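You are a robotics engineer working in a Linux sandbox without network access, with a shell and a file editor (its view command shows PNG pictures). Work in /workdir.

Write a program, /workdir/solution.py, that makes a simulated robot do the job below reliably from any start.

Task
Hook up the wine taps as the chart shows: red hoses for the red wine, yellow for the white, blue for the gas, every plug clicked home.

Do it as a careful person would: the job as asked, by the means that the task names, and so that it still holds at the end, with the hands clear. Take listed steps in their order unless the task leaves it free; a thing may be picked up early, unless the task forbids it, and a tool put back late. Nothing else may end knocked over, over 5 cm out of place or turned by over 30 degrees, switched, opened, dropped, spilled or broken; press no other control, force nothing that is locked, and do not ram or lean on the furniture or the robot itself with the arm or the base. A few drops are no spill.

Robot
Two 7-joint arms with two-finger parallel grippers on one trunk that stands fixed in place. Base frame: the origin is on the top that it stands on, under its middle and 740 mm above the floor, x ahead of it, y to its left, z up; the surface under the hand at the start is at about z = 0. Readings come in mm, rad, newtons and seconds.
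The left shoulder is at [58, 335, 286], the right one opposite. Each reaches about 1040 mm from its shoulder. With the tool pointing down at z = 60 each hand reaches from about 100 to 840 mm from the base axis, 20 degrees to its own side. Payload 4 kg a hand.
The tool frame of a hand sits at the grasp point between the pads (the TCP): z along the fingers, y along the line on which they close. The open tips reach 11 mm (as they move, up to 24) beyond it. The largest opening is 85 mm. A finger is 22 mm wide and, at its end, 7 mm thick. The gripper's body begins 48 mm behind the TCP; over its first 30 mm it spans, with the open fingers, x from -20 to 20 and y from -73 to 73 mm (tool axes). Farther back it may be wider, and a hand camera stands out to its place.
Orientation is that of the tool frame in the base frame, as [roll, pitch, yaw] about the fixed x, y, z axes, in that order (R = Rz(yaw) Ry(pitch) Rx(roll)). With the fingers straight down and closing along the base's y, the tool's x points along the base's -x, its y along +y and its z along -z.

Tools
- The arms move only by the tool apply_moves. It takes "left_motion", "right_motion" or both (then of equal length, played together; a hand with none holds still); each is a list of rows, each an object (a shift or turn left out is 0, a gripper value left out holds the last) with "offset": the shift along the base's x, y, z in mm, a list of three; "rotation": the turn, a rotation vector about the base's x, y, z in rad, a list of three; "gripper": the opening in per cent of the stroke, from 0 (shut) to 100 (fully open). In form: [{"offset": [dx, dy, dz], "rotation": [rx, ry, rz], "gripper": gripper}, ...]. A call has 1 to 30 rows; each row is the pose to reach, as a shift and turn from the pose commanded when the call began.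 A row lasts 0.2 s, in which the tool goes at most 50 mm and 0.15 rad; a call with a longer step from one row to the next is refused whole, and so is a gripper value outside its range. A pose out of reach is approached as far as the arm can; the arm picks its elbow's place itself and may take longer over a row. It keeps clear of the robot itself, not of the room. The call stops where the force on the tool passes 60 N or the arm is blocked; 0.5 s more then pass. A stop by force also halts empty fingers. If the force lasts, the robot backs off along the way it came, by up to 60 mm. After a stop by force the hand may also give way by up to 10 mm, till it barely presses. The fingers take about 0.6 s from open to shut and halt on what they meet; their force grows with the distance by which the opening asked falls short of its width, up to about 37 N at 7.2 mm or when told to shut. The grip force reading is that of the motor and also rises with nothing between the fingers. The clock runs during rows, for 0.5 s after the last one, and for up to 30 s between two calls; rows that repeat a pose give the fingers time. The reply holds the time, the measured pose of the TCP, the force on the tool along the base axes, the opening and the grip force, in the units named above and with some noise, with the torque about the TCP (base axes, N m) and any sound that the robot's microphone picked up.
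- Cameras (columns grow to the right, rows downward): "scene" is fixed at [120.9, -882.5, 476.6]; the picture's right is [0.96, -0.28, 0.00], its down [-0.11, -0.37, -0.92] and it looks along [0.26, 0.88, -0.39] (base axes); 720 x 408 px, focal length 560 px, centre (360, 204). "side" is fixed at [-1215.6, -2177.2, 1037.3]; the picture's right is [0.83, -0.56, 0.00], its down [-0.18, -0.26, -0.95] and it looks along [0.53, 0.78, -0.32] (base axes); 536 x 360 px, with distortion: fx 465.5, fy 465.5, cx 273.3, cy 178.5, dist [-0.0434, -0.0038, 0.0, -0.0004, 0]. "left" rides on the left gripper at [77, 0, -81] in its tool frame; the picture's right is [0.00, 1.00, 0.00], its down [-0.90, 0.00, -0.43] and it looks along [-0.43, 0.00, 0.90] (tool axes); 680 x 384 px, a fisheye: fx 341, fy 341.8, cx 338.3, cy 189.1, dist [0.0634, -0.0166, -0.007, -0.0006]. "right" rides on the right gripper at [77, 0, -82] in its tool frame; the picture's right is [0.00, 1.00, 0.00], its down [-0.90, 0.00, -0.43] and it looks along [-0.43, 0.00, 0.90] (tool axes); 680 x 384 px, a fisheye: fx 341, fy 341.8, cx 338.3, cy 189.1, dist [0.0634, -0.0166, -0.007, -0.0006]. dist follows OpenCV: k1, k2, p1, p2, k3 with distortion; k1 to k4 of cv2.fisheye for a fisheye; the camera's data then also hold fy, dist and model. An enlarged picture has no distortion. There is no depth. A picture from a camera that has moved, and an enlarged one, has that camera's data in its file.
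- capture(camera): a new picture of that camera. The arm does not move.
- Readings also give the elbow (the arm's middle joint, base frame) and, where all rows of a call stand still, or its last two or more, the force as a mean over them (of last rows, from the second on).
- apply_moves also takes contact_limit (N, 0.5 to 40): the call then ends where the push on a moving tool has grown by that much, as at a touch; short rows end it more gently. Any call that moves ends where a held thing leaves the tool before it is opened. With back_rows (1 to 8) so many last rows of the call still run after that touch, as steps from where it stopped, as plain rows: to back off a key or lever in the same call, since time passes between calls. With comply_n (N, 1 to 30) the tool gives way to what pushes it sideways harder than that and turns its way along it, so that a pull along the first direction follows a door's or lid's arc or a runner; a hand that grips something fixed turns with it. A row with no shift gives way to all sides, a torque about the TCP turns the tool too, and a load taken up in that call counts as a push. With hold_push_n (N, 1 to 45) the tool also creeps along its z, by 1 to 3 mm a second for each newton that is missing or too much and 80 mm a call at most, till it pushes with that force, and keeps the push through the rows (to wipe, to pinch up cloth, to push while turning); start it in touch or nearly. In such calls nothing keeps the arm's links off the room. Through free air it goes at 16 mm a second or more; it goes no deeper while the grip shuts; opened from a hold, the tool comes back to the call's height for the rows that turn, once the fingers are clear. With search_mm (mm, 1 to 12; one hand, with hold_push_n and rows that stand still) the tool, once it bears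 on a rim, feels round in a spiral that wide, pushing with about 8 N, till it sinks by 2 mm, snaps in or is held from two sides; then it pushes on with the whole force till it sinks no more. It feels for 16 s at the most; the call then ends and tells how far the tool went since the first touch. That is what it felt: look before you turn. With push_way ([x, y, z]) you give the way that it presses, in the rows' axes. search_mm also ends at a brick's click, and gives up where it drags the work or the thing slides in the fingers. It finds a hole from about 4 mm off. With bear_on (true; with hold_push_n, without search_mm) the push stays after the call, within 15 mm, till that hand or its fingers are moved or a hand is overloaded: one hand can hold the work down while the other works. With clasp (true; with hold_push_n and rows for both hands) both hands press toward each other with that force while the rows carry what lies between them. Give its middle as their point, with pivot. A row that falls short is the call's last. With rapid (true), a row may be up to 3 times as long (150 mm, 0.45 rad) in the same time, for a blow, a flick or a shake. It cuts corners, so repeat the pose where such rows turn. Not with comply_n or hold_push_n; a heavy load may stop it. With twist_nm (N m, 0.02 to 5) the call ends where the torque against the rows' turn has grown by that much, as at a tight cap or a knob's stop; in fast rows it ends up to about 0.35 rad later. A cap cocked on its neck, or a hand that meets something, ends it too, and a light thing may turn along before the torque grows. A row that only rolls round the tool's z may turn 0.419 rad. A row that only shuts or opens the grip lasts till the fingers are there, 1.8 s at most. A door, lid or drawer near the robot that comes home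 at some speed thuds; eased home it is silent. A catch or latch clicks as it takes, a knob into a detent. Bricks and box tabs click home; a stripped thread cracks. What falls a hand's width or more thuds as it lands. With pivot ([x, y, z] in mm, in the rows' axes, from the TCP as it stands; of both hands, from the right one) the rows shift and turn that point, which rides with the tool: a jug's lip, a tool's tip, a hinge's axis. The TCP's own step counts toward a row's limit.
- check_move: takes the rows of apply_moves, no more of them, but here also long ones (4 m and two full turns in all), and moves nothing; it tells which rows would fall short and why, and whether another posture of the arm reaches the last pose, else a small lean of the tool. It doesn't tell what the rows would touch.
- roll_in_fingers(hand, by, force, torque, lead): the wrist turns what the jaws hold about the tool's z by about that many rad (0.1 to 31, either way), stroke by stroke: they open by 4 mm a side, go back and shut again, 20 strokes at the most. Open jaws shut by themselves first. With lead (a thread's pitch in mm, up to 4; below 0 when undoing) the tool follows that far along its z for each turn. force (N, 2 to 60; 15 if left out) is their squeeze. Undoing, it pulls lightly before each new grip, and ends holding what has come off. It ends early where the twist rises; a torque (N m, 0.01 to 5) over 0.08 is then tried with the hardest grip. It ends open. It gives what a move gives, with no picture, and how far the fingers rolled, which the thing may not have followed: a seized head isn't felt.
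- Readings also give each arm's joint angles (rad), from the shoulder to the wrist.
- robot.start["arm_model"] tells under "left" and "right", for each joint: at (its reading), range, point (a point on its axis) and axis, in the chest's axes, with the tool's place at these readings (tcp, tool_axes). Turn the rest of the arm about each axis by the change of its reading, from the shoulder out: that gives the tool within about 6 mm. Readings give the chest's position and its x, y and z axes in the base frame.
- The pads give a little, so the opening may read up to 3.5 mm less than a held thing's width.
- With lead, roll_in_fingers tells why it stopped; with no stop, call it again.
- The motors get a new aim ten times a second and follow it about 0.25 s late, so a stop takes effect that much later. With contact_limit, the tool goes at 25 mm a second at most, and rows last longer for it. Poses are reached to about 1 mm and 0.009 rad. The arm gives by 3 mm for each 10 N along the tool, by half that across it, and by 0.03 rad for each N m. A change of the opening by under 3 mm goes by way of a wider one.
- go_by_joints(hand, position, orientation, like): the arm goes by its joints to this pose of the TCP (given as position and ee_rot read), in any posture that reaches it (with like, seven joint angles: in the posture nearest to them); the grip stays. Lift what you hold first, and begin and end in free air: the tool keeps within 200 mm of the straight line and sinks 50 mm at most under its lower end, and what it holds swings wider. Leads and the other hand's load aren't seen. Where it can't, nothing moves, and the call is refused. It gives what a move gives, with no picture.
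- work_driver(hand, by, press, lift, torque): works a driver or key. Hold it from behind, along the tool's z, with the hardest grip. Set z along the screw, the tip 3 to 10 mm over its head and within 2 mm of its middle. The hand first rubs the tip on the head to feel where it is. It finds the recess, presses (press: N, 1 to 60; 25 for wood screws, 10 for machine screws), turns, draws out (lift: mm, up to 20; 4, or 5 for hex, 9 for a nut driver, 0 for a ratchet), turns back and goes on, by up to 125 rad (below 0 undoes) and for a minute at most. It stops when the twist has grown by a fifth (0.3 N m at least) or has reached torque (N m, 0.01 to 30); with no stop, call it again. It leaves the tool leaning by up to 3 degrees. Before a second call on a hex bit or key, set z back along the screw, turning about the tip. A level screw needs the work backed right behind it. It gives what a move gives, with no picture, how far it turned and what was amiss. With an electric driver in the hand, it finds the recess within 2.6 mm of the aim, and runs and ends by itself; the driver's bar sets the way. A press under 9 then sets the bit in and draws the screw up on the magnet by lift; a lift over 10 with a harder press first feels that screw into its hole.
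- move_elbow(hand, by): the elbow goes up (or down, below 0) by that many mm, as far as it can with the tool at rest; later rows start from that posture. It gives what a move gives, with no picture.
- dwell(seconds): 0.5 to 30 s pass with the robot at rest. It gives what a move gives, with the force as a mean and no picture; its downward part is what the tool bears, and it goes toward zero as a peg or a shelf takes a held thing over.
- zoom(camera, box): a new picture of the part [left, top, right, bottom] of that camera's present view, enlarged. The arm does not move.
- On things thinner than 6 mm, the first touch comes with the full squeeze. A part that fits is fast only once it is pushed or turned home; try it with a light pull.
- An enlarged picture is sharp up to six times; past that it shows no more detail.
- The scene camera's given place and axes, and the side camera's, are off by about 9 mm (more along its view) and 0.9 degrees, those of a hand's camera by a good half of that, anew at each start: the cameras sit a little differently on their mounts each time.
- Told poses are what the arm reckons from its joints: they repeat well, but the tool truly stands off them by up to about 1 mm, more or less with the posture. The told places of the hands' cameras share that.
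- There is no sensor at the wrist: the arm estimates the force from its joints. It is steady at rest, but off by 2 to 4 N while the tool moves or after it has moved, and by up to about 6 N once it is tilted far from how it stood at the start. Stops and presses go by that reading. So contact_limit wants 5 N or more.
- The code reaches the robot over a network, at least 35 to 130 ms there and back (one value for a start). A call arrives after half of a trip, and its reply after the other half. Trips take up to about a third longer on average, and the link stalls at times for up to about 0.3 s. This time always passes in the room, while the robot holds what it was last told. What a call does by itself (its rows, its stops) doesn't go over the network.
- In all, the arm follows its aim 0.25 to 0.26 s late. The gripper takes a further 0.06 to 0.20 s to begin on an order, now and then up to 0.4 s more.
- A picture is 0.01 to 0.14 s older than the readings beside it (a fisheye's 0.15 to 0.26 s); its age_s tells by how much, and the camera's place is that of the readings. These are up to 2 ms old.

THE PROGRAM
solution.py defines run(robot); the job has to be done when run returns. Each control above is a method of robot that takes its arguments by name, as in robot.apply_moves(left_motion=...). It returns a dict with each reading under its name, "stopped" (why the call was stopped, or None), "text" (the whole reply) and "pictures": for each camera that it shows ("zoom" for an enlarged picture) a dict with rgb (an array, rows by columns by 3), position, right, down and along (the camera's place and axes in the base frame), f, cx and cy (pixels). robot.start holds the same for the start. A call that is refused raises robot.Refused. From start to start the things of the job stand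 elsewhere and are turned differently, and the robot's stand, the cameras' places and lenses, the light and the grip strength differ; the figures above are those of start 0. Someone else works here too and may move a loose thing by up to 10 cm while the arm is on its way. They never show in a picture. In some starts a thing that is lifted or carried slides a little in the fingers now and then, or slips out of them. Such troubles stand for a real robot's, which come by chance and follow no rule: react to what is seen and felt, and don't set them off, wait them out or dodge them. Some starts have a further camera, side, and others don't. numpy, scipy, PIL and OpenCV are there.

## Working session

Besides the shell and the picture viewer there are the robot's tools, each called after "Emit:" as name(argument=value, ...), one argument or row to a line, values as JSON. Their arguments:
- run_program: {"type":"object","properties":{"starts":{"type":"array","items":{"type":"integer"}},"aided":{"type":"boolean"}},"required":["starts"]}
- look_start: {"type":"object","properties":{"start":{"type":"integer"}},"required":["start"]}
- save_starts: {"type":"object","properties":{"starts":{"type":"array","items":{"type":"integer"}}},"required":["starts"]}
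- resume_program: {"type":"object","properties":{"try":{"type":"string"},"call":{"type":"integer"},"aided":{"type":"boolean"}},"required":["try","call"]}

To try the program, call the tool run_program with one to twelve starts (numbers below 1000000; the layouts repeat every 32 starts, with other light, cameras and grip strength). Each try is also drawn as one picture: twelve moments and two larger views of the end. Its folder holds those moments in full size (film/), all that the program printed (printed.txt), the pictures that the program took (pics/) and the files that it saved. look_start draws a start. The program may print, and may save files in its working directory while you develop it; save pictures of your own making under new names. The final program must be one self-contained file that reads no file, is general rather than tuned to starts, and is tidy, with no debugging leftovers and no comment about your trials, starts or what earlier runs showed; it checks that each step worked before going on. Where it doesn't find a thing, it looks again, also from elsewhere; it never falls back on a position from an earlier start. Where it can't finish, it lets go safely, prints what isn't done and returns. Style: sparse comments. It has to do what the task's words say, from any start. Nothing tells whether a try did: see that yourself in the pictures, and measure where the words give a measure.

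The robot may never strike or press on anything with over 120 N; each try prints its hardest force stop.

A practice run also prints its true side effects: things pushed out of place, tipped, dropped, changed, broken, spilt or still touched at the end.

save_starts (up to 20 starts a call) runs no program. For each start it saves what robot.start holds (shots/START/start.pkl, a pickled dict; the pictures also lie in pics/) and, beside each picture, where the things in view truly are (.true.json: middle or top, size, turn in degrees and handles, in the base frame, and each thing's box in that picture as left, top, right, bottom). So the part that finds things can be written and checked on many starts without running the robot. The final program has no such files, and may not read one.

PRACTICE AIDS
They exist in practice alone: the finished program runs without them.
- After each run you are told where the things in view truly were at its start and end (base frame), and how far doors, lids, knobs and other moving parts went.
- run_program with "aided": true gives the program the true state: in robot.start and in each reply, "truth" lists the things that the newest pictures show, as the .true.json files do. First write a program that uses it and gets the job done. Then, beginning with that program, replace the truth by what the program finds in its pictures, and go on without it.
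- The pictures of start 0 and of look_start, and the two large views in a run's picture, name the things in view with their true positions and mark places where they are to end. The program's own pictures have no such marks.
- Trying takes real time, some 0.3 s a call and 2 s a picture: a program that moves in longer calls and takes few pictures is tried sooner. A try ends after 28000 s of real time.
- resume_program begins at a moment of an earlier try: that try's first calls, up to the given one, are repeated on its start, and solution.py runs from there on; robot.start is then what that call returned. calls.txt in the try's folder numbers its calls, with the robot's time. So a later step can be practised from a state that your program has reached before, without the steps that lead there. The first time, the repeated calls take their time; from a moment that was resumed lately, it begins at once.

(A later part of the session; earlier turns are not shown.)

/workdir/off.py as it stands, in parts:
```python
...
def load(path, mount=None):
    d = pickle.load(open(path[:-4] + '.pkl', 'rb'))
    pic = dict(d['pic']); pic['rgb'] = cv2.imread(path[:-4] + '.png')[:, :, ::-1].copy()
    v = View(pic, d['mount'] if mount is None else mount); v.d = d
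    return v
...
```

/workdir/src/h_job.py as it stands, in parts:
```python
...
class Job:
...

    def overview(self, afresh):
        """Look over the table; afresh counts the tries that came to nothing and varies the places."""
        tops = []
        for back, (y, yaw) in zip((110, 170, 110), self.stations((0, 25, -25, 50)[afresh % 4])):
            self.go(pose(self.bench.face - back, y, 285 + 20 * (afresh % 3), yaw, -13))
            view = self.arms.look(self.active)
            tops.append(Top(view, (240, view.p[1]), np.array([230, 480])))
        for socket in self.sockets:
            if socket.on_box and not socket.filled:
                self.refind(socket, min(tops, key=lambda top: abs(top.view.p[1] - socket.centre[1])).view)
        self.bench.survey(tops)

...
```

Emit:
run_program(
  starts=[57,58,59,60,61,62,63,75,69,86,36,41],
)

```text
start 57: the program ran to its end; ended at 988 s after 541 calls; force stops 0; side effects: none; picture: runs/018_start57/film.png
truly, at the start (base frame, mm): red hose middle [221.0, 440.0, 4.0]; red plug middle [328.0, 500.0, 9.0], turned -85.0 degrees; red plug middle [337.0, 400.0, 9.0], turned -85.0 degrees; yellow hose middle [248.0, 320.0, 4.0]; yellow plug middle [370.0, 328.0, 9.0], turned -110.0 degrees; yellow plug middle [335.0, 234.0, 9.0], turned -110.0 degrees; red hose middle [244.0, 88.0, 4.0]; red plug middle [330.0, 174.0, 9.0], turned -72.0 degrees; red plug middle [370.0, 74.0, 9.0], turned -74.0 degrees; yellow hose middle [163.0, 74.0, 6.0]; yellow plug middle [281.0, 103.0, 9.0], turned -99.0 degrees; yellow plug middle [268.0, 23.0, 9.0], turned -90.0 degrees; blue hose middle [231.0, -217.0, 4.0]; blue plug middle [344.0, -127.0, 9.0], turned -88.0 degrees; blue plug middle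 [352.0, -297.0, 9.0], turned -88.0 degrees; red wine box middle [498.0, 435.0, 110.0], turned -90.0 degrees
truly, at the end (base frame, mm): red hose middle [305.0, 320.0, 32.0]; red plug middle [404.0, 434.0, 45.0], turned -89.0 degrees; red plug middle [404.0, 205.0, 45.0], turned -91.0 degrees; yellow hose middle [298.0, 239.0, 25.0]; yellow plug middle [405.0, 320.0, 45.0], turned -90.0 degrees; yellow plug middle [404.0, 155.0, 45.0], turned -90.0 degrees; red hose middle [303.0, -1.0, 27.0]; red plug middle [404.0, 105.0, 45.0], turned -90.0 degrees; red plug middle [404.0, -108.0, 45.0], turned -90.0 degrees; yellow hose middle [304.0, -58.0, 30.0]; yellow plug middle [404.0, 55.0, 45.0], turned -90.0 degrees; yellow plug middle [404.0, -172.0, 45.0], turned -90.0 degrees; blue hose middle [306.0, -142.0, 33.0]; blue plug middle [404.0, 5.0, 45.0], turned -89.0 degrees; blue plug middle [404.0, -290.0, 45.0], turned -91.0 degrees
Done: every plug clicked home as the chart shows.
END real 892 cpu 94 calls 541 clock 987.7

start 58: the program ran to its end; ended at 922 s after 542 calls; force stops 0; side effects: none; picture: runs/018_start58/film.png
truly, at the start (base frame, mm): red hose middle [243.0, 437.0, 4.0]; red plug middle [363.0, 460.0, 9.0], turned -103.0 degrees; red plug middle [340.0, 363.0, 9.0], turned -103.0 degrees; yellow hose middle [228.0, 152.0, 4.0]; yellow plug middle [348.0, 182.0, 9.0], turned -100.0 degrees; yellow plug middle [329.0, 83.0, 9.0], turned -100.0 degrees; red hose middle [211.0, 85.0, 5.0]; red plug middle [324.0, 125.0, 8.0], turned -94.0 degrees; red plug middle [321.0, 41.0, 9.0], turned -87.0 degrees; yellow hose middle [210.0, -118.0, 4.0]; yellow plug middle [297.0, -32.0, 9.0], turned -70.0 degrees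; yellow plug middle [332.0, -126.0, 9.0], turned -70.0 degrees; blue hose middle [239.0, -268.0, 4.0]; blue plug middle [355.0, -182.0, 9.0], turned -90.0 degrees; blue plug middle [356.0, -352.0, 9.0], turned -90.0 degrees; red wine box middle [498.0, 385.0, 110.0], turned -90.0 degrees
truly, at the end (base frame, mm): red hose middle [305.0, 270.0, 31.0]; red plug middle [405.0, 385.0, 45.0], turned -90.0 degrees; red plug middle [404.0, 155.0, 45.0], turned -91.0 degrees; yellow hose middle [297.0, 189.0, 25.0]; yellow plug middle [404.0, 270.0, 45.0], turned -90.0 degrees; yellow plug middle [404.0, 105.0, 45.0], turned -90.0 degrees; red hose middle [302.0, -52.0, 29.0]; red plug middle [404.0, 55.0, 45.0], turned -89.0 degrees; red plug middle [404.0, -158.0, 45.0], turned -90.0 degrees; yellow hose middle [305.0, -108.0, 27.0]; yellow plug middle [404.0, 5.0, 45.0], turned -89.0 degrees; yellow plug middle [404.0, -222.0, 45.0], turned -91.0 degrees; blue hose middle [308.0, -192.0, 25.0]; blue plug middle [404.0, -45.0, 45.0], turned -89.0 degrees; blue plug middle [404.0, -340.0, 45.0], turned -90.0 degrees
Done: every plug clicked home as the chart shows.
END real 926 cpu 61 calls 542 clock 921.9

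start 59: the program ran to its end; ended at 5292 s after 1968 calls; force stops 0; side effects: none; picture: runs/018_start59/film.png
truly, at the start (base frame, mm): red hose middle [225.0, 313.0, 4.0]; red plug middle [336.0, 364.0, 9.0], turned -90.0 degrees; red plug middle [337.0, 264.0, 9.0], turned -90.0 degrees; yellow hose middle [236.0, 121.0, 4.0]; yellow plug middle [321.0, 210.0, 9.0], turned -68.0 degrees; yellow plug middle [359.0, 117.0, 9.0], turned -68.0 degrees; red hose middle [235.0, 2.0, 4.0]; red plug middle [341.0, 65.0, 9.0], turned -83.0 degrees; red plug middle [350.0, -31.0, 9.0], turned -81.0 degrees; yellow hose middle [220.0, -147.0, 6.0]; yellow plug middle [336.0, -111.0, 9.0], turned -95.0 degrees; yellow plug middle [326.0, -190.0, 9.0], turned -87.0 degrees; blue hose middle [251.0, -208.0, 4.0]; blue plug middle [373.0, -130.0, 9.0], turned -94.0 degrees; blue plug middle [363.0, -300.0, 9.0], turned -93.0 degrees; white wine box middle [498.0, 220.0, 110.0], turned -90.0 degrees
truly, at the end (base frame, mm): red hose middle [253.0, 165.0, 15.0]; red plug middle [263.0, 325.0, 9.0], turned -32.0 degrees; red plug middle [404.0, 105.0, 45.0], turned -91.0 degrees; yellow hose middle [297.0, 138.0, 25.0]; yellow plug middle [404.0, 220.0, 45.0], turned -89.0 degrees; yellow plug middle [404.0, 55.0, 45.0], turned -91.0 degrees; red hose middle [303.0, -102.0, 25.0]; red plug middle [404.0, 5.0, 45.0], turned -90.0 degrees; red plug middle [404.0, -208.0, 45.0], turned -90.0 degrees; yellow hose middle [304.0, -159.0, 30.0]; yellow plug middle [404.0, -45.0, 45.0], turned -89.0 degrees; yellow plug middle [404.0, -272.0, 45.0], turned -91.0 degrees; blue hose middle [307.0, -243.0, 29.0]; blue plug middle [404.0, -95.0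, 45.0], turned -89.0 degrees; blue plug middle [404.0, -390.0, 45.0], turned -91.0 degrees
Not done: no plug is home in red socket 1 from the left.
END real 6873 cpu 3616 calls 1968 clock 5291.8

start 60: the program ran to its end; ended at 854 s after 484 calls; force stops 0; side effects: none; picture: runs/018_start60/film.png
truly, at the start (base frame, mm): red hose middle [195.0, 308.0, 4.0]; red plug middle [290.0, 385.0, 9.0], turned -75.0 degrees; red plug middle [316.0, 288.0, 9.0], turned -75.0 degrees; yellow hose middle [209.0, 190.0, 4.0]; yellow plug middle [322.0, 237.0, 9.0], turned -91.0 degrees; yellow plug middle [320.0, 137.0, 9.0], turned -91.0 degrees; red hose middle [242.0, 16.0, 4.0]; red plug middle [355.0, 61.0, 9.0], turned -93.0 degrees; red plug middle [351.0, -39.0, 9.0], turned -92.0 degrees; yellow hose middle [155.0, -78.0, 5.0]; yellow plug middle [248.0, -9.0, 9.0], turned -79.0 degrees; yellow plug middle [279.0, -92.0, 9.0], turned -75.0 degrees; blue hose middle [186.0, -327.0, 4.0]; blue plug middle [298.0, -235.0, 9.0], turned -86.0 degrees; blue plug middle [309.0, -405.0, 9.0], turned -86.0 degrees; white wine box middle [494.0, 207.0, 110.0], turned -88.0 degrees
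truly, at the end (base frame, mm): red hose middle [305.0, 220.0, 31.0]; red plug middle [404.0, 335.0, 45.0], turned -90.0 degrees; red plug middle [404.0, 105.0, 45.0], turned -91.0 degrees; yellow hose middle [295.0, 125.0, 25.0]; yellow plug middle [402.0, 199.0, 45.0], turned -87.0 degrees; yellow plug middle [404.0, 55.0, 45.0], turned -90.0 degrees; red hose middle [303.0, -101.0, 26.0]; red plug middle [404.0, 5.0, 45.0], turned -90.0 degrees; red plug middle [404.0, -208.0, 45.0], turned -90.0 degrees; yellow hose middle [304.0, -159.0, 31.0]; yellow plug middle [404.0, -45.0, 45.0], turned -90.0 degrees; yellow plug middle [404.0, -272.0, 45.0], turned -91.0 degrees; blue hose middle [307.0, -243.0, 29.0]; blue plug middle [404.0, -96.0, 45.0], turned -89.0 degrees; blue plug middle [404.0, -390.0, 45.0], turned -91.0 degrees
Done: every plug clicked home as the chart shows.
END real 775 cpu 64 calls 484 clock 854.3

start 61: the program ran to its end; ended at 809 s after 483 calls; force stops 0; side effects: none; picture: runs/018_start61/film.png
truly, at the start (base frame, mm): red hose middle [207.0, 327.0, 4.0]; red plug middle [316.0, 381.0, 9.0], turned -87.0 degrees; red plug middle [321.0, 282.0, 9.0], turned -87.0 degrees; yellow hose middle [241.0, 84.0, 4.0]; yellow plug middle [359.0, 117.0, 9.0], turned -98.0 degrees; yellow plug middle [345.0, 18.0, 9.0], turned -99.0 degrees; red hose middle [221.0, 3.0, 6.0]; red plug middle [331.0, 45.0, 9.0], turned -93.0 degrees; red plug middle [335.0, -34.0, 9.0], turned -85.0 degrees; yellow hose middle [238.0, -162.0, 4.0]; yellow plug middle [335.0, -88.0, 9.0], turned -77.0 degrees; yellow plug middle [358.0, -185.0, 9.0], turned -77.0 degrees; blue hose middle [198.0, -340.0, 4.0]; blue plug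 middle [304.0, -242.0, 9.0], turned -83.0 degrees; blue plug middle [324.0, -411.0, 9.0], turned -83.0 degrees; white wine box middle [497.0, 220.0, 110.0], turned -90.0 degrees
truly, at the end (base frame, mm): red hose middle [301.0, 217.0, 30.0]; red plug middle [396.0, 339.0, 45.0], turned -83.0 degrees; red plug middle [404.0, 105.0, 45.0], turned -91.0 degrees; yellow hose middle [298.0, 139.0, 25.0]; yellow plug middle [405.0, 220.0, 45.0], turned -90.0 degrees; yellow plug middle [404.0, 55.0, 45.0], turned -90.0 degrees; red hose middle [303.0, -102.0, 26.0]; red plug middle [404.0, 5.0, 45.0], turned -90.0 degrees; red plug middle [404.0, -208.0, 45.0], turned -90.0 degrees; yellow hose middle [305.0, -159.0, 24.0]; yellow plug middle [404.0, -45.0, 45.0], turned -89.0 degrees; yellow plug middle [404.0, -272.0, 45.0], turned -90.0 degrees; blue hose middle [307.0, -242.0, 31.0]; blue plug middle [404.0, -95.0, 45.0], turned -90.0 degrees; blue plug middle [404.0, -390.0, 45.0], turned -90.0 degrees
Done: every plug clicked home as the chart shows.
END real 754 cpu 59 calls 483 clock 809.0

start 62: the program ran to its end; ended at 816 s after 495 calls; force stops 0; side effects: none; picture: runs/018_start62/film.png
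truly, at the start (base frame, mm): red hose middle [161.0, 193.0, 4.0]; red plug middle [254.0, 272.0, 9.0], turned -74.0 degrees; red plug middle [282.0, 176.0, 9.0], turned -74.0 degrees; yellow hose middle [160.0, 51.0, 6.0]; yellow plug middle [256.0, 125.0, 9.0], turned -76.0 degrees; yellow plug middle [280.0, 33.0, 9.0], turned -75.0 degrees; red hose middle [259.0, 22.0, 4.0]; red plug middle [370.0, 73.0, 9.0], turned -89.0 degrees; red plug middle [371.0, -27.0, 9.0], turned -89.0 degrees; yellow hose middle [220.0, -176.0, 5.0]; yellow plug middle [310.0, -93.0, 9.0], turned -71.0 degrees; yellow plug middle [340.0, -185.0, 9.0], turned -70.0 degrees; blue hose middle [236.0, -256.0, 4.0]; blue plug middle [322.0, -140.0, 9.0], turned -72.0 degrees; blue plug middle [373.0, -302.0, 9.0], turned -72.0 degrees; white wine box middle [486.0, 205.0, 110.0], turned -95.0 degrees
truly, at the end (base frame, mm): red hose middle [306.0, 220.0, 27.0]; red plug middle [405.0, 335.0, 45.0], turned -90.0 degrees; red plug middle [404.0, 105.0, 45.0], turned -91.0 degrees; yellow hose middle [291.0, 136.0, 27.0]; yellow plug middle [393.0, 214.0, 45.0], turned -95.0 degrees; yellow plug middle [404.0, 55.0, 45.0], turned -90.0 degrees; red hose middle [302.0, -102.0, 28.0]; red plug middle [404.0, 5.0, 45.0], turned -90.0 degrees; red plug middle [404.0, -208.0, 45.0], turned -91.0 degrees; yellow hose middle [305.0, -159.0, 27.0]; yellow plug middle [404.0, -45.0, 45.0], turned -90.0 degrees; yellow plug middle [404.0, -272.0, 45.0], turned -91.0 degrees; blue hose middle [308.0, -243.0, 26.0]; blue plug middle [404.0, -95.0, 45.0], turned -89.0 degrees; blue plug middle [404.0, -390.0, 45.0], turned -91.0 degrees
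Done: every plug clicked home as the chart shows.
END real 770 cpu 61 calls 495 clock 815.8

start 63: the program ran to its end; ended at 871 s after 507 calls; force stops 0; side effects: none; picture: runs/018_start63/film.png
truly, at the start (base frame, mm): red hose middle [169.0, 143.0, 5.0]; red plug middle [269.0, 204.0, 9.0], turned -83.0 degrees; red plug middle [286.0, 135.0, 9.0], turned -70.0 degrees; yellow hose middle [189.0, 121.0, 4.0]; yellow plug middle [315.0, 158.0, 9.0], turned -94.0 degrees; yellow plug middle [282.0, 43.0, 9.0], turned -103.0 degrees; red hose middle [239.0, -57.0, 4.0]; red plug middle [336.0, 17.0, 9.0], turned -77.0 degrees; red plug middle [359.0, -80.0, 9.0], turned -77.0 degrees; yellow hose middle [250.0, -174.0, 4.0]; yellow plug middle [361.0, -124.0, 9.0], turned -90.0 degrees; yellow plug middle [362.0, -224.0, 9.0], turned -90.0 degrees; blue hose middle [235.0, -372.0, 4.0]; blue plug middle [362.0, -304.0, 9.0], turned -98.0 degrees; blue plug middle [339.0, -472.0, 9.0], turned -98.0 degrees; white wine box middle [498.0, 170.0, 110.0], turned -90.0 degrees
truly, at the end (base frame, mm): red hose middle [305.0, 170.0, 30.0]; red plug middle [405.0, 285.0, 45.0], turned -90.0 degrees; red plug middle [404.0, 55.0, 45.0], turned -91.0 degrees; yellow hose middle [298.0, 89.0, 24.0]; yellow plug middle [404.0, 170.0, 45.0], turned -91.0 degrees; yellow plug middle [404.0, 5.0, 45.0], turned -90.0 degrees; red hose middle [303.0, -152.0, 25.0]; red plug middle [404.0, -45.0, 45.0], turned -90.0 degrees; red plug middle [404.0, -258.0, 45.0], turned -90.0 degrees; yellow hose middle [304.0, -208.0, 28.0]; yellow plug middle [404.0, -95.0, 45.0], turned -89.0 degrees; yellow plug middle [404.0, -322.0, 45.0],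 turned -91.0 degrees; blue hose middle [307.0, -294.0, 32.0]; blue plug middle [404.0, -145.0, 45.0], turned -89.0 degrees; blue plug middle [404.0, -440.0, 45.0], turned -90.0 degrees
Done: every plug clicked home as the chart shows.
END real 816 cpu 63 calls 507 clock 871.2

start 75: the program ran to its end; ended at 872 s after 511 calls; force stops 0; side effects: none; picture: runs/018_start75/film.png
truly, at the start (base frame, mm): red hose middle [196.0, 95.0, 5.0]; red plug middle [299.0, 165.0, 9.0], turned -77.0 degrees; red plug middle [310.0, 73.0, 8.0], turned -75.0 degrees; yellow hose middle [221.0, 74.0, 5.0]; yellow plug middle [345.0, 111.0, 9.0], turned -96.0 degrees; yellow plug middle [316.0, -6.0, 9.0], turned -105.0 degrees; red hose middle [198.0, -21.0, 6.0]; red plug middle [312.0, -25.0, 9.0], turned -118.0 degrees; red plug middle [287.0, -108.0, 9.0], turned -113.0 degrees; yellow hose middle [208.0, -281.0, 4.0]; yellow plug middle [289.0, -190.0, 9.0], turned -65.0 degrees; yellow plug middle [326.0, -273.0, 9.0], turned -60.0 degrees; blue hose middle [184.0, -418.0, 5.0]; blue plug middle [316.0, -406.0, 9.0], turned -119.0 degrees; blue plug middle [274.0, -504.0, 9.0], turned -95.0 degrees; white wine box middle [497.0, 120.0, 110.0], turned -90.0 degrees
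truly, at the end (base frame, mm): red hose middle [305.0, 120.0, 30.0]; red plug middle [404.0, 235.0, 45.0], turned -89.0 degrees; red plug middle [404.0, 5.0, 45.0], turned -91.0 degrees; yellow hose middle [298.0, 39.0, 25.0]; yellow plug middle [405.0, 120.0, 45.0], turned -90.0 degrees; yellow plug middle [404.0, -45.0, 45.0], turned -90.0 degrees; red hose middle [352.0, -253.0, 39.0]; red plug middle [404.0, -96.0, 45.0], turned -86.0 degrees; red plug middle [403.0, -309.0, 45.0], turned -85.0 degrees; yellow hose middle [303.0, -254.0, 29.0]; yellow plug middle [404.0, -145.0, 45.0], turned -90.0 degrees; yellow plug middle [404.0, -370.0, 45.0], turned -95.0 degrees; blue hose middle [307.0, -343.0, 34.0]; blue plug middle [404.0, -195.0, 45.0], turned -90.0 degrees; blue plug middle [404.0, -490.0, 45.0], turned -91.0 degrees
Done: every plug clicked home as the chart shows.
END real 821 cpu 58 calls 511 clock 872.5

start 69: the program ran to its end; ended at 727 s after 431 calls; force stops 0; side effects: none; picture: runs/018_start69/film.png
truly, at the start (base frame, mm): red hose middle [228.0, 372.0, 4.0]; red plug middle [350.0, 364.0, 9.0], turned -118.0 degrees; red plug middle [303.0, 276.0, 9.0], turned -118.0 degrees; yellow hose middle [197.0, 113.0, 4.0]; yellow plug middle [264.0, 216.0, 9.0], turned -57.0 degrees; yellow plug middle [318.0, 132.0, 9.0], turned -57.0 degrees; red hose middle [203.0, -29.0, 8.0]; red plug middle [308.0, 15.0, 8.0], turned -88.0 degrees; red plug middle [308.0, -10.0, 9.0], turned -58.0 degrees; yellow hose middle [249.0, -132.0, 4.0]; yellow plug middle [353.0, -76.0, 9.0], turned -88.0 degrees; yellow plug middle [368.0, -174.0, 9.0], turned -87.0 degrees; blue hose middle [147.0, -127.0, 7.0];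 blue plug middle [277.0, -95.0, 9.0], turned -113.0 degrees; blue plug middle [242.0, -226.0, 9.0], turned -100.0 degrees; white wine box middle [487.0, 217.0, 110.0], turned -90.0 degrees
truly, at the end (base frame, mm): red hose middle [305.0, 219.0, 32.0]; red plug middle [405.0, 335.0, 45.0], turned -88.0 degrees; red plug middle [404.0, 105.0, 45.0], turned -90.0 degrees; yellow hose middle [292.0, 135.0, 24.0]; yellow plug middle [394.0, 217.0, 45.0], turned -90.0 degrees; yellow plug middle [404.0, 55.0, 45.0], turned -90.0 degrees; red hose middle [303.0, -104.0, 27.0]; red plug middle [404.0, 5.0, 45.0], turned -90.0 degrees; red plug middle [404.0, -208.0, 45.0], turned -90.0 degrees; yellow hose middle [305.0, -158.0, 26.0]; yellow plug middle [404.0, -45.0, 45.0], turned -89.0 degrees; yellow plug middle [404.0, -272.0, 45.0], turned -91.0 degrees; blue hose middle [306.0, -242.0, 33.0]; blue plug middle [404.0, -96.0, 45.0], turned -88.0 degrees; blue plug middle [404.0, -389.0, 45.0], turned -92.0 degrees
Done: every plug clicked home as the chart shows.
END real 714 cpu 51 calls 431 clock 726.9

start 86: the program ran to its end; ended at 867 s after 514 calls; force stops 0; side effects: none; picture: runs/018_start86/film.png
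truly, at the start (base frame, mm): red hose middle [211.0, 164.0, 6.0]; red plug middle [279.0, 259.0, 9.0], turned -62.0 degrees; red plug middle [333.0, 185.0, 9.0], turned -58.0 degrees; yellow hose middle [231.0, 160.0, 4.0]; yellow plug middle [348.0, 208.0, 9.0], turned -90.0 degrees; yellow plug middle [339.0, 107.0, 9.0], turned -91.0 degrees; red hose middle [250.0, -4.0, 4.0]; red plug middle [351.0, 66.0, 9.0], turned -80.0 degrees; red plug middle [369.0, -33.0, 9.0], turned -80.0 degrees; yellow hose middle [233.0, -200.0, 4.0]; yellow plug middle [270.0, -80.0, 9.0], turned -43.0 degrees; yellow plug middle [356.0, -164.0, 9.0], turned -51.0 degrees; blue hose middle [190.0, -246.0, 5.0]; blue plug middle [302.0, -165.0, 9.0], turned -90.0 degrees; blue plug middle [312.0, -303.0, 9.0], turned -77.0 degrees; white wine box middle [498.0, 220.0, 110.0], turned -90.0 degrees
truly, at the end (base frame, mm): red hose middle [305.0, 220.0, 31.0]; red plug middle [404.0, 335.0, 45.0], turned -89.0 degrees; red plug middle [404.0, 105.0, 45.0], turned -91.0 degrees; yellow hose middle [298.0, 139.0, 25.0]; yellow plug middle [405.0, 220.0, 45.0], turned -90.0 degrees; yellow plug middle [404.0, 55.0, 45.0], turned -90.0 degrees; red hose middle [303.0, -102.0, 25.0]; red plug middle [404.0, 5.0, 45.0], turned -90.0 degrees; red plug middle [404.0, -208.0, 45.0], turned -90.0 degrees; yellow hose middle [304.0, -158.0, 28.0]; yellow plug middle [404.0, -45.0, 45.0], turned -89.0 degrees; yellow plug middle [404.0, -272.0, 45.0], turned -90.0 degrees; blue hose middle [306.0, -242.0, 32.0]; blue plug middle [404.0, -95.0, 45.0], turned -89.0 degrees; blue plug middle [404.0, -390.0, 45.0], turned -92.0 degrees
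Done: every plug clicked home as the chart shows.
END real 827 cpu 64 calls 514 clock 867.3

start 36: the program ran to its end; ended at 842 s after 490 calls; force stops 0; side effects: none; picture: runs/018_start36/film.png
truly, at the start (base frame, mm): red hose middle [142.0, 219.0, 4.0]; red plug middle [261.0, 249.0, 9.0], turned -100.0 degrees; red plug middle [244.0, 151.0, 9.0], turned -100.0 degrees; yellow hose middle [224.0, 29.0, 6.0]; yellow plug middle [296.0, 117.0, 9.0], turned -66.0 degrees; yellow plug middle [347.0, 50.0, 9.0], turned -59.0 degrees; red hose middle [234.0, 19.0, 4.0]; red plug middle [355.0, 72.0, 9.0], turned -87.0 degrees; red plug middle [335.0, -48.0, 9.0], turned -96.0 degrees; yellow hose middle [233.0, -154.0, 4.0]; yellow plug middle [340.0, -94.0, 9.0], turned -85.0 degrees; yellow plug middle [349.0, -193.0, 9.0], turned -85.0 degrees; blue hose middle [202.0, -377.0, 4.0]; blue plug middle [294.0, -266.0, 9.0], turned -76.0 degrees; blue plug middle [336.0, -431.0, 9.0], turned -76.0 degrees; white wine box middle [490.0, 213.0, 110.0], turned -92.0 degrees
truly, at the end (base frame, mm): red hose middle [305.0, 220.0, 31.0]; red plug middle [405.0, 335.0, 45.0], turned -89.0 degrees; red plug middle [404.0, 105.0, 45.0], turned -91.0 degrees; yellow hose middle [293.0, 135.0, 25.0]; yellow plug middle [396.0, 216.0, 45.0], turned -92.0 degrees; yellow plug middle [404.0, 55.0, 45.0], turned -90.0 degrees; red hose middle [302.0, -102.0, 30.0]; red plug middle [404.0, 5.0, 45.0], turned -90.0 degrees; red plug middle [404.0, -208.0, 45.0], turned -90.0 degrees; yellow hose middle [305.0, -160.0, 24.0]; yellow plug middle [404.0, -46.0, 45.0], turned -88.0 degrees; yellow plug middle [404.0, -272.0, 45.0],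 turned -90.0 degrees; blue hose middle [307.0, -242.0, 29.0]; blue plug middle [404.0, -95.0, 45.0], turned -89.0 degrees; blue plug middle [404.0, -390.0, 45.0], turned -90.0 degrees
Done: every plug clicked home as the chart shows.
END real 778 cpu 62 calls 490 clock 841.6

start 41: the program ran to its end; ended at 758 s after 459 calls; force stops 0; side effects: none; picture: runs/018_start41/film.png
truly, at the start (base frame, mm): red hose middle [215.0, 369.0, 4.0]; red plug middle [329.0, 412.0, 9.0], turned -93.0 degrees; red plug middle [323.0, 312.0, 9.0], turned -93.0 degrees; yellow hose middle [178.0, 190.0, 4.0]; yellow plug middle [294.0, 231.0, 9.0], turned -95.0 degrees; yellow plug middle [286.0, 131.0, 9.0], turned -95.0 degrees; red hose middle [188.0, 47.0, 4.0]; red plug middle [309.0, 62.0, 9.0], turned -107.0 degrees; red plug middle [280.0, -33.0, 9.0], turned -107.0 degrees; yellow hose middle [187.0, -186.0, 6.0]; yellow plug middle [245.0, -70.0, 9.0], turned -49.0 degrees; yellow plug middle [317.0, -186.0, 9.0], turned -67.0 degrees; blue hose middle [117.0, -196.0, 4.0]; blue plug middle [244.0, -138.0, 9.0], turned -103.0 degrees; blue plug middle [221.0, -293.0, 9.0], turned -96.0 degrees; white wine box middle [448.0, 220.0, 110.0], turned -90.0 degrees
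truly, at the end (base frame, mm): red hose middle [255.0, 220.0, 30.0]; red plug middle [354.0, 335.0, 45.0], turned -90.0 degrees; red plug middle [354.0, 105.0, 45.0], turned -90.0 degrees; yellow hose middle [247.0, 137.0, 26.0]; yellow plug middle [354.0, 220.0, 45.0], turned -90.0 degrees; yellow plug middle [354.0, 55.0, 45.0], turned -90.0 degrees; red hose middle [252.0, -102.0, 28.0]; red plug middle [354.0, 5.0, 45.0], turned -90.0 degrees; red plug middle [354.0, -208.0, 45.0], turned -90.0 degrees; yellow hose middle [255.0, -159.0, 27.0]; yellow plug middle [354.0, -45.0, 45.0], turned -90.0 degrees; yellow plug middle [354.0, -272.0, 45.0], turned -91.0 degrees; blue hose middle [258.0, -243.0, 26.0]; blue plug middle [354.0, -95.0, 45.0], turned -89.0 degrees; blue plug middle [354.0, -390.0, 45.0], turned -91.0 degrees
Done: every plug clicked home as the chart shows.
END real 706 cpu 62 calls 459 clock 757.8
```

```bash
cd /workdir; cp -r src src_018; for d in runs/018_*; do echo "== $d  shifts $(grep -c SHIFT $d/log.txt) connects $(grep -c CONNECT $d/log.txt)"; [ $d != runs/018_start59 ] && grep -E "SETBACK|CAUGHT|HIDDEN|MOVED|heard: [^s]|False|PRESS|REFUSED|stopped \(" $d/log.txt | grep -v choice | cut -c1-170; done; echo; grep -E "SHIFT|CONNECT|SETBACK|CAUGHT|HIDDEN|MOVED|heard: [^s]|PRESS|REFUSED|stopped \(" runs/018_start59/log.txt | grep -v choice | cut -c1-130 | sed -n 1,45p
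```

```text
== runs/018_start36  shifts 2 connects 10
== runs/018_start41  shifts 1 connects 10
== runs/018_start57  shifts 4 connects 10
== runs/018_start58  shifts 1 connects 11
  [198] pushed [-4.2  3.2 -3.6] False
  [206] pushed [ -5.1   3.3 -10.3] False
  [214] pushed [-2.8  2.9 -5.6] False
  [219] pushed [-8.9 -1.4  8.4] False
  [226] pushed [-3.5  3.1 -6.6] False
  [229] SETBACK the plug did not click home
  [234] inspect 7 False None
  [236] inspect 9 False None
  [239] inspect 3 False None
  [240] inspect 4 False None
  [245] inspect 0 False None
  [247] inspect 1 False None
  [249] inspect 2 False None
== runs/018_start59  shifts 60 connects 10
== runs/018_start60  shifts 2 connects 10
== runs/018_start61  shifts 2 connects 10
  [175] HIDDEN [ 308.6 -245.7    8.4] 4 15.68822498543534
  [199] HIDDEN [ 308.9 -242.1    8.4] 8 14.864820608492856
  [235] HIDDEN [ 309.3 -244.4    8.4] 5 15.878231784871092
== runs/018_start62  shifts 2 connects 10
== runs/018_start63  shifts 3 connects 10
== runs/018_start69  shifts 0 connects 10
== runs/018_start75  shifts 2 connects 11
  [113] SETBACK the fingers came down on something
== runs/018_start86  shifts 3 connects 10

  [69] CONNECT yellow [ 324.5 -190.6    8.4] 8 [0. 0. 0.]
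  [105] CONNECT yellow [318.8 -72.5   8.4] 5 [0. 0. 0.]
  [138] CONNECT blue [ 379.  -130.9    8.4] 6 [0. 0. 0.]
  [175] SHIFT blue [ 367.2 -302.5    8.4] [ 308.6 -285.6    8.4] [-14.8 -12.6   2. ]
  [199] CONNECT blue [ 347.1 -328.8    8.4] 9 [0. 0. 0.]
  [235] CONNECT red [340.   64.7   8.4] 4 [0. 0. 0.]
  [271] SHIFT red [389.5 -70.1   8.4] [262.5 -72.4   8.4] [-41.4 -13.4   2. ]
  [294] CONNECT red [ 326.  -157.7    8.4] 7 [0. 0. 0.]
  [330] CONNECT yellow [318.5 208.    8.4] 1 [0. 0. 0.]
  [367] CONNECT yellow [369.  112.8   8.4] 3 [0. 0. 0.]
  [401] CONNECT red [336.8 266.1   8.4] 2 [0. 0. 0.]
  [435] CONNECT red [328.1 311.    8.4] 0 [0. 0. 0.]
  [492] SETBACK the plug did not click home
  [520] SHIFT red [326.  311.5   8.4] [304.9 287.7   8.4] [0. 0. 2.]
  [545] SHIFT red [330.5 305.9   8.4] [295.5 269.6   8.4] [-48.   0.   2.]
  [568] SHIFT red [271.9 307.9   8.4] None [57.5  4.3  2. ]
  [597] SHIFT red [333.6 310.6   8.4] [282.7 260.6   8.4] [-50.7  15.8   2. ]
  [623] SHIFT red [279.  321.7   8.4] [264.7 292.4   8.4] [57.8 -8.4  2. ]
  [646] SHIFT red [351.2 296.9   8.4] None [-85.   62.9   2. ]
  [674] SHIFT red [325.1 303.7   8.4] None [23.8 12.6  2. ]
  [703] SHIFT red [348.2 316.8   8.4] [322.  296.5   8.4] [-36. -12.   2.]
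  [726] SHIFT red [318.7 300.5   8.4] [294.8 279.7   8.4] [-43.8  16.7   2. ]
  [752] SHIFT red [267.9 322.3   8.4] [241.7 276.9   8.4] [ 56.9 -24.3   2. ]
  [775] SHIFT red [341.5 282.5   8.4] [300.3 251.7   8.4] [-72.7  -1.7   2. ]
  [798] SHIFT red [252.9 294.2   8.4] None [93.5 40.3  2. ]
  [826] SHIFT red [351.8 306.3   8.4] [294.9 264.5   8.4] [-15.9   9.2   2. ]
  [849] SHIFT red [333.4 318.1   8.4] [295.9 284.5   8.4] [  0. -24.   2.]
  [872] SHIFT red [340.5 279.7   8.4] [295.9 253.9   8.4] [-47.3   7.    2. ]
  [896] SHIFT red [278.5 302.    8.4] [241.8 251.1   8.4] [-54.6  -0.5   2. ]
  [920] SHIFT red [209.4 310.4   8.4] [198.7 261.9   8.4] [ 93.1 -22.7   2. ]
  [943] SHIFT red [337.  264.6   8.4] [203.4 151.4   8.4] [-17.3 -21.6   2. ]
  [967] SHIFT red [313.  249.9   8.4] None [11.9 24.5  2. ]
  [998] SHIFT red [329.2 274.5   8.4] None [35.3 26.5  2. ]
  [1024] SHIFT red [366.1 298.6   8.4] [323.1 274.1   8.4] [-35.3  23.3   2. ]
  [1050] SHIFT red [324.5 324.    8.4] [292.7 291.9   8.4] [-60.6  16.7   2. ]
  [1073] SHIFT red [280.5 316.    8.4] None [81.9 28.   2. ]
  [1101] SHIFT red [367.  291.6   8.4] [322.9 267.9   8.4] [-72.9  35.3   2. ]
  [1124] SHIFT red [293.7 319.    8.4] [262.2 277.8   8.4] [  0. -12.   2.]
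  [1147] SHIFT red [302.  295.5   8.4] [277.2 273.6   8.4] [-44.7  12.1   2. ]
  [1170] SHIFT red [248.6 313.2   8.4] [233.7 283.7   8.4] [36.  0.  2.]
  [1193] SHIFT red [285.6 305.1   8.4] [242.8 247.3   8.4] [-51.2   0.5   2. ]
  [1219] SHIFT red [216.1 314.1   8.4] [197.  237.    8.4] [ 63.7 -12.    2. ]
  [1242] SHIFT red [323.2 274.9   8.4] [297.8 253.1   8.4] [-86.2  22.2   2. ]
  [1268] SHIFT red [221.  308.    8.4] [199.9 236.1   8.4] [17.5 -0.2  2. ]
  [1293] SHIFT red [254.6 301.7   8.4] [223.2 239.1   8.4] [35.7 -9.4  2. ]
```

```bash
cd /workdir; grep -E "^\s*\[(4[3-9][0-9]|5[0-2][0-9])\]" runs/018_start59/log.txt | cut -c1-210 | head -60; python3 - <<'E'
import glob,pickle,cv2,numpy as np
ims=[]
for f in sorted(glob.glob('/workdir/runs/018_start59/p0[45]*.pkl')):
    n=int(f[-8:-4]); d=pickle.load(open(f,'rb'))
    if 435<n<515 and d['tag']!='overview':
        im=cv2.imread(f[:-4]+'.png'); im=cv2.resize(im,(int(im.shape[1]*300/im.shape[0]),300)); 
        if im.shape[1]>300: im=im[:,im.shape[1]//2-150:im.shape[1]//2+150].copy()
        cv2.putText(im,f"{n} {d['tag']}",(5,290),0,.6,(255,255,255),2); ims.append(im)
while len(ims)%6: ims.append(ims[0]*0)
cv2.imwrite('/workdir/tmp/m.png',np.vstack([np.hstack(ims[i:i+6]) for i in range(0,len(ims),6)]))
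E
```

```text
  [435] red [402. 108.  45.]0 [328. 311.   8.]46 0-1:3,390*
  [435] choice r [328. 311.   8.] 0 -310 0 [0. 0. 0.] 0 False
  [435] CONNECT red [328.1 311.    8.4] 0 [0. 0. 0.]
  [437] way right 30 0 0 0.45
  [444] fit [328.1 311.    8.4] 46 -> (array([326.5, 310.1,   8.4]), np.float64(45.9), np.float64(0.0)) 0.96
  [446] down 0.2
  [449] held
  [453] ring [0.2 1.  0. ] 7.8 0.56
  [459] aimed
  [460] t=757.8 apply_moves the right tool went since the first touch: [9.1, -0.4, 2.5] | stopped in row 5 (right hand): it sank and bears again, or is held from two sides; the commanded pose is now the measure
  [460] pushed [-2.3 -2.9  0.3] False
  [465] aimed
  [466] t=768.4 apply_moves the right tool went since the first touch: [8.0, -3.7, 2.6] | stopped in row 5 (right hand): it sank and bears again, or is held from two sides; the commanded pose is now the measure
  [466] pushed [-4.4 -4.1 -2.9] False
  [473] aimed
  [474] t=778.8 apply_moves the right tool went since the first touch: [8.5, -2.0, 2.0] | stopped in row 5 (right hand): it sank and bears again, or is held from two sides; the commanded pose is now the measure
  [474] pushed [-3.9 -3.5  1.6] False
  [480] aimed
  [481] t=791.5 apply_moves the right tool went since the first touch: [8.9, -3.0, -3.7] | stopped in row 5 (right hand): it sank and bears again, or is held from two sides; the commanded pose is now the measur
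  [481] pushed [-3.  -3.5 -1.5] False
  [488] aimed
  [489] t=804.5 apply_moves the right tool went since the first touch: [8.1, -3.6, 4.4] | stopped in row 5 (right hand): it sank and bears again, or is held from two sides; the commanded pose is now the measure
  [489] pushed [-3.2 -3.9 -2.1] False
  [492] SETBACK the plug did not click home
  [497] inspect 0 False None
  [499] inspect 1 True 0.0
  [500] inspect 2 True -0.25
  [503] inspect 3 True 0.0
  [504] inspect 4 True 0.25
  [505] inspect 5 True 0.0
  [506] inspect 6 True -0.5
  [509] inspect 7 True -0.25
  [510] inspect 8 True 0.0
  [511] inspect 9 True -0.25
  [520] red [402. 108.  45.]0 [326. 311.   8.]48 0-1:5,385*
  [520] choice r [326. 311.   8.] 0 -250 0 [0. 0. 0.] 0 False
  [520] SHIFT red [326.  311.5   8.4] [304.9 287.7   8.4] [0. 0. 2.]
  [521] way right 0 0 20 0.54
```

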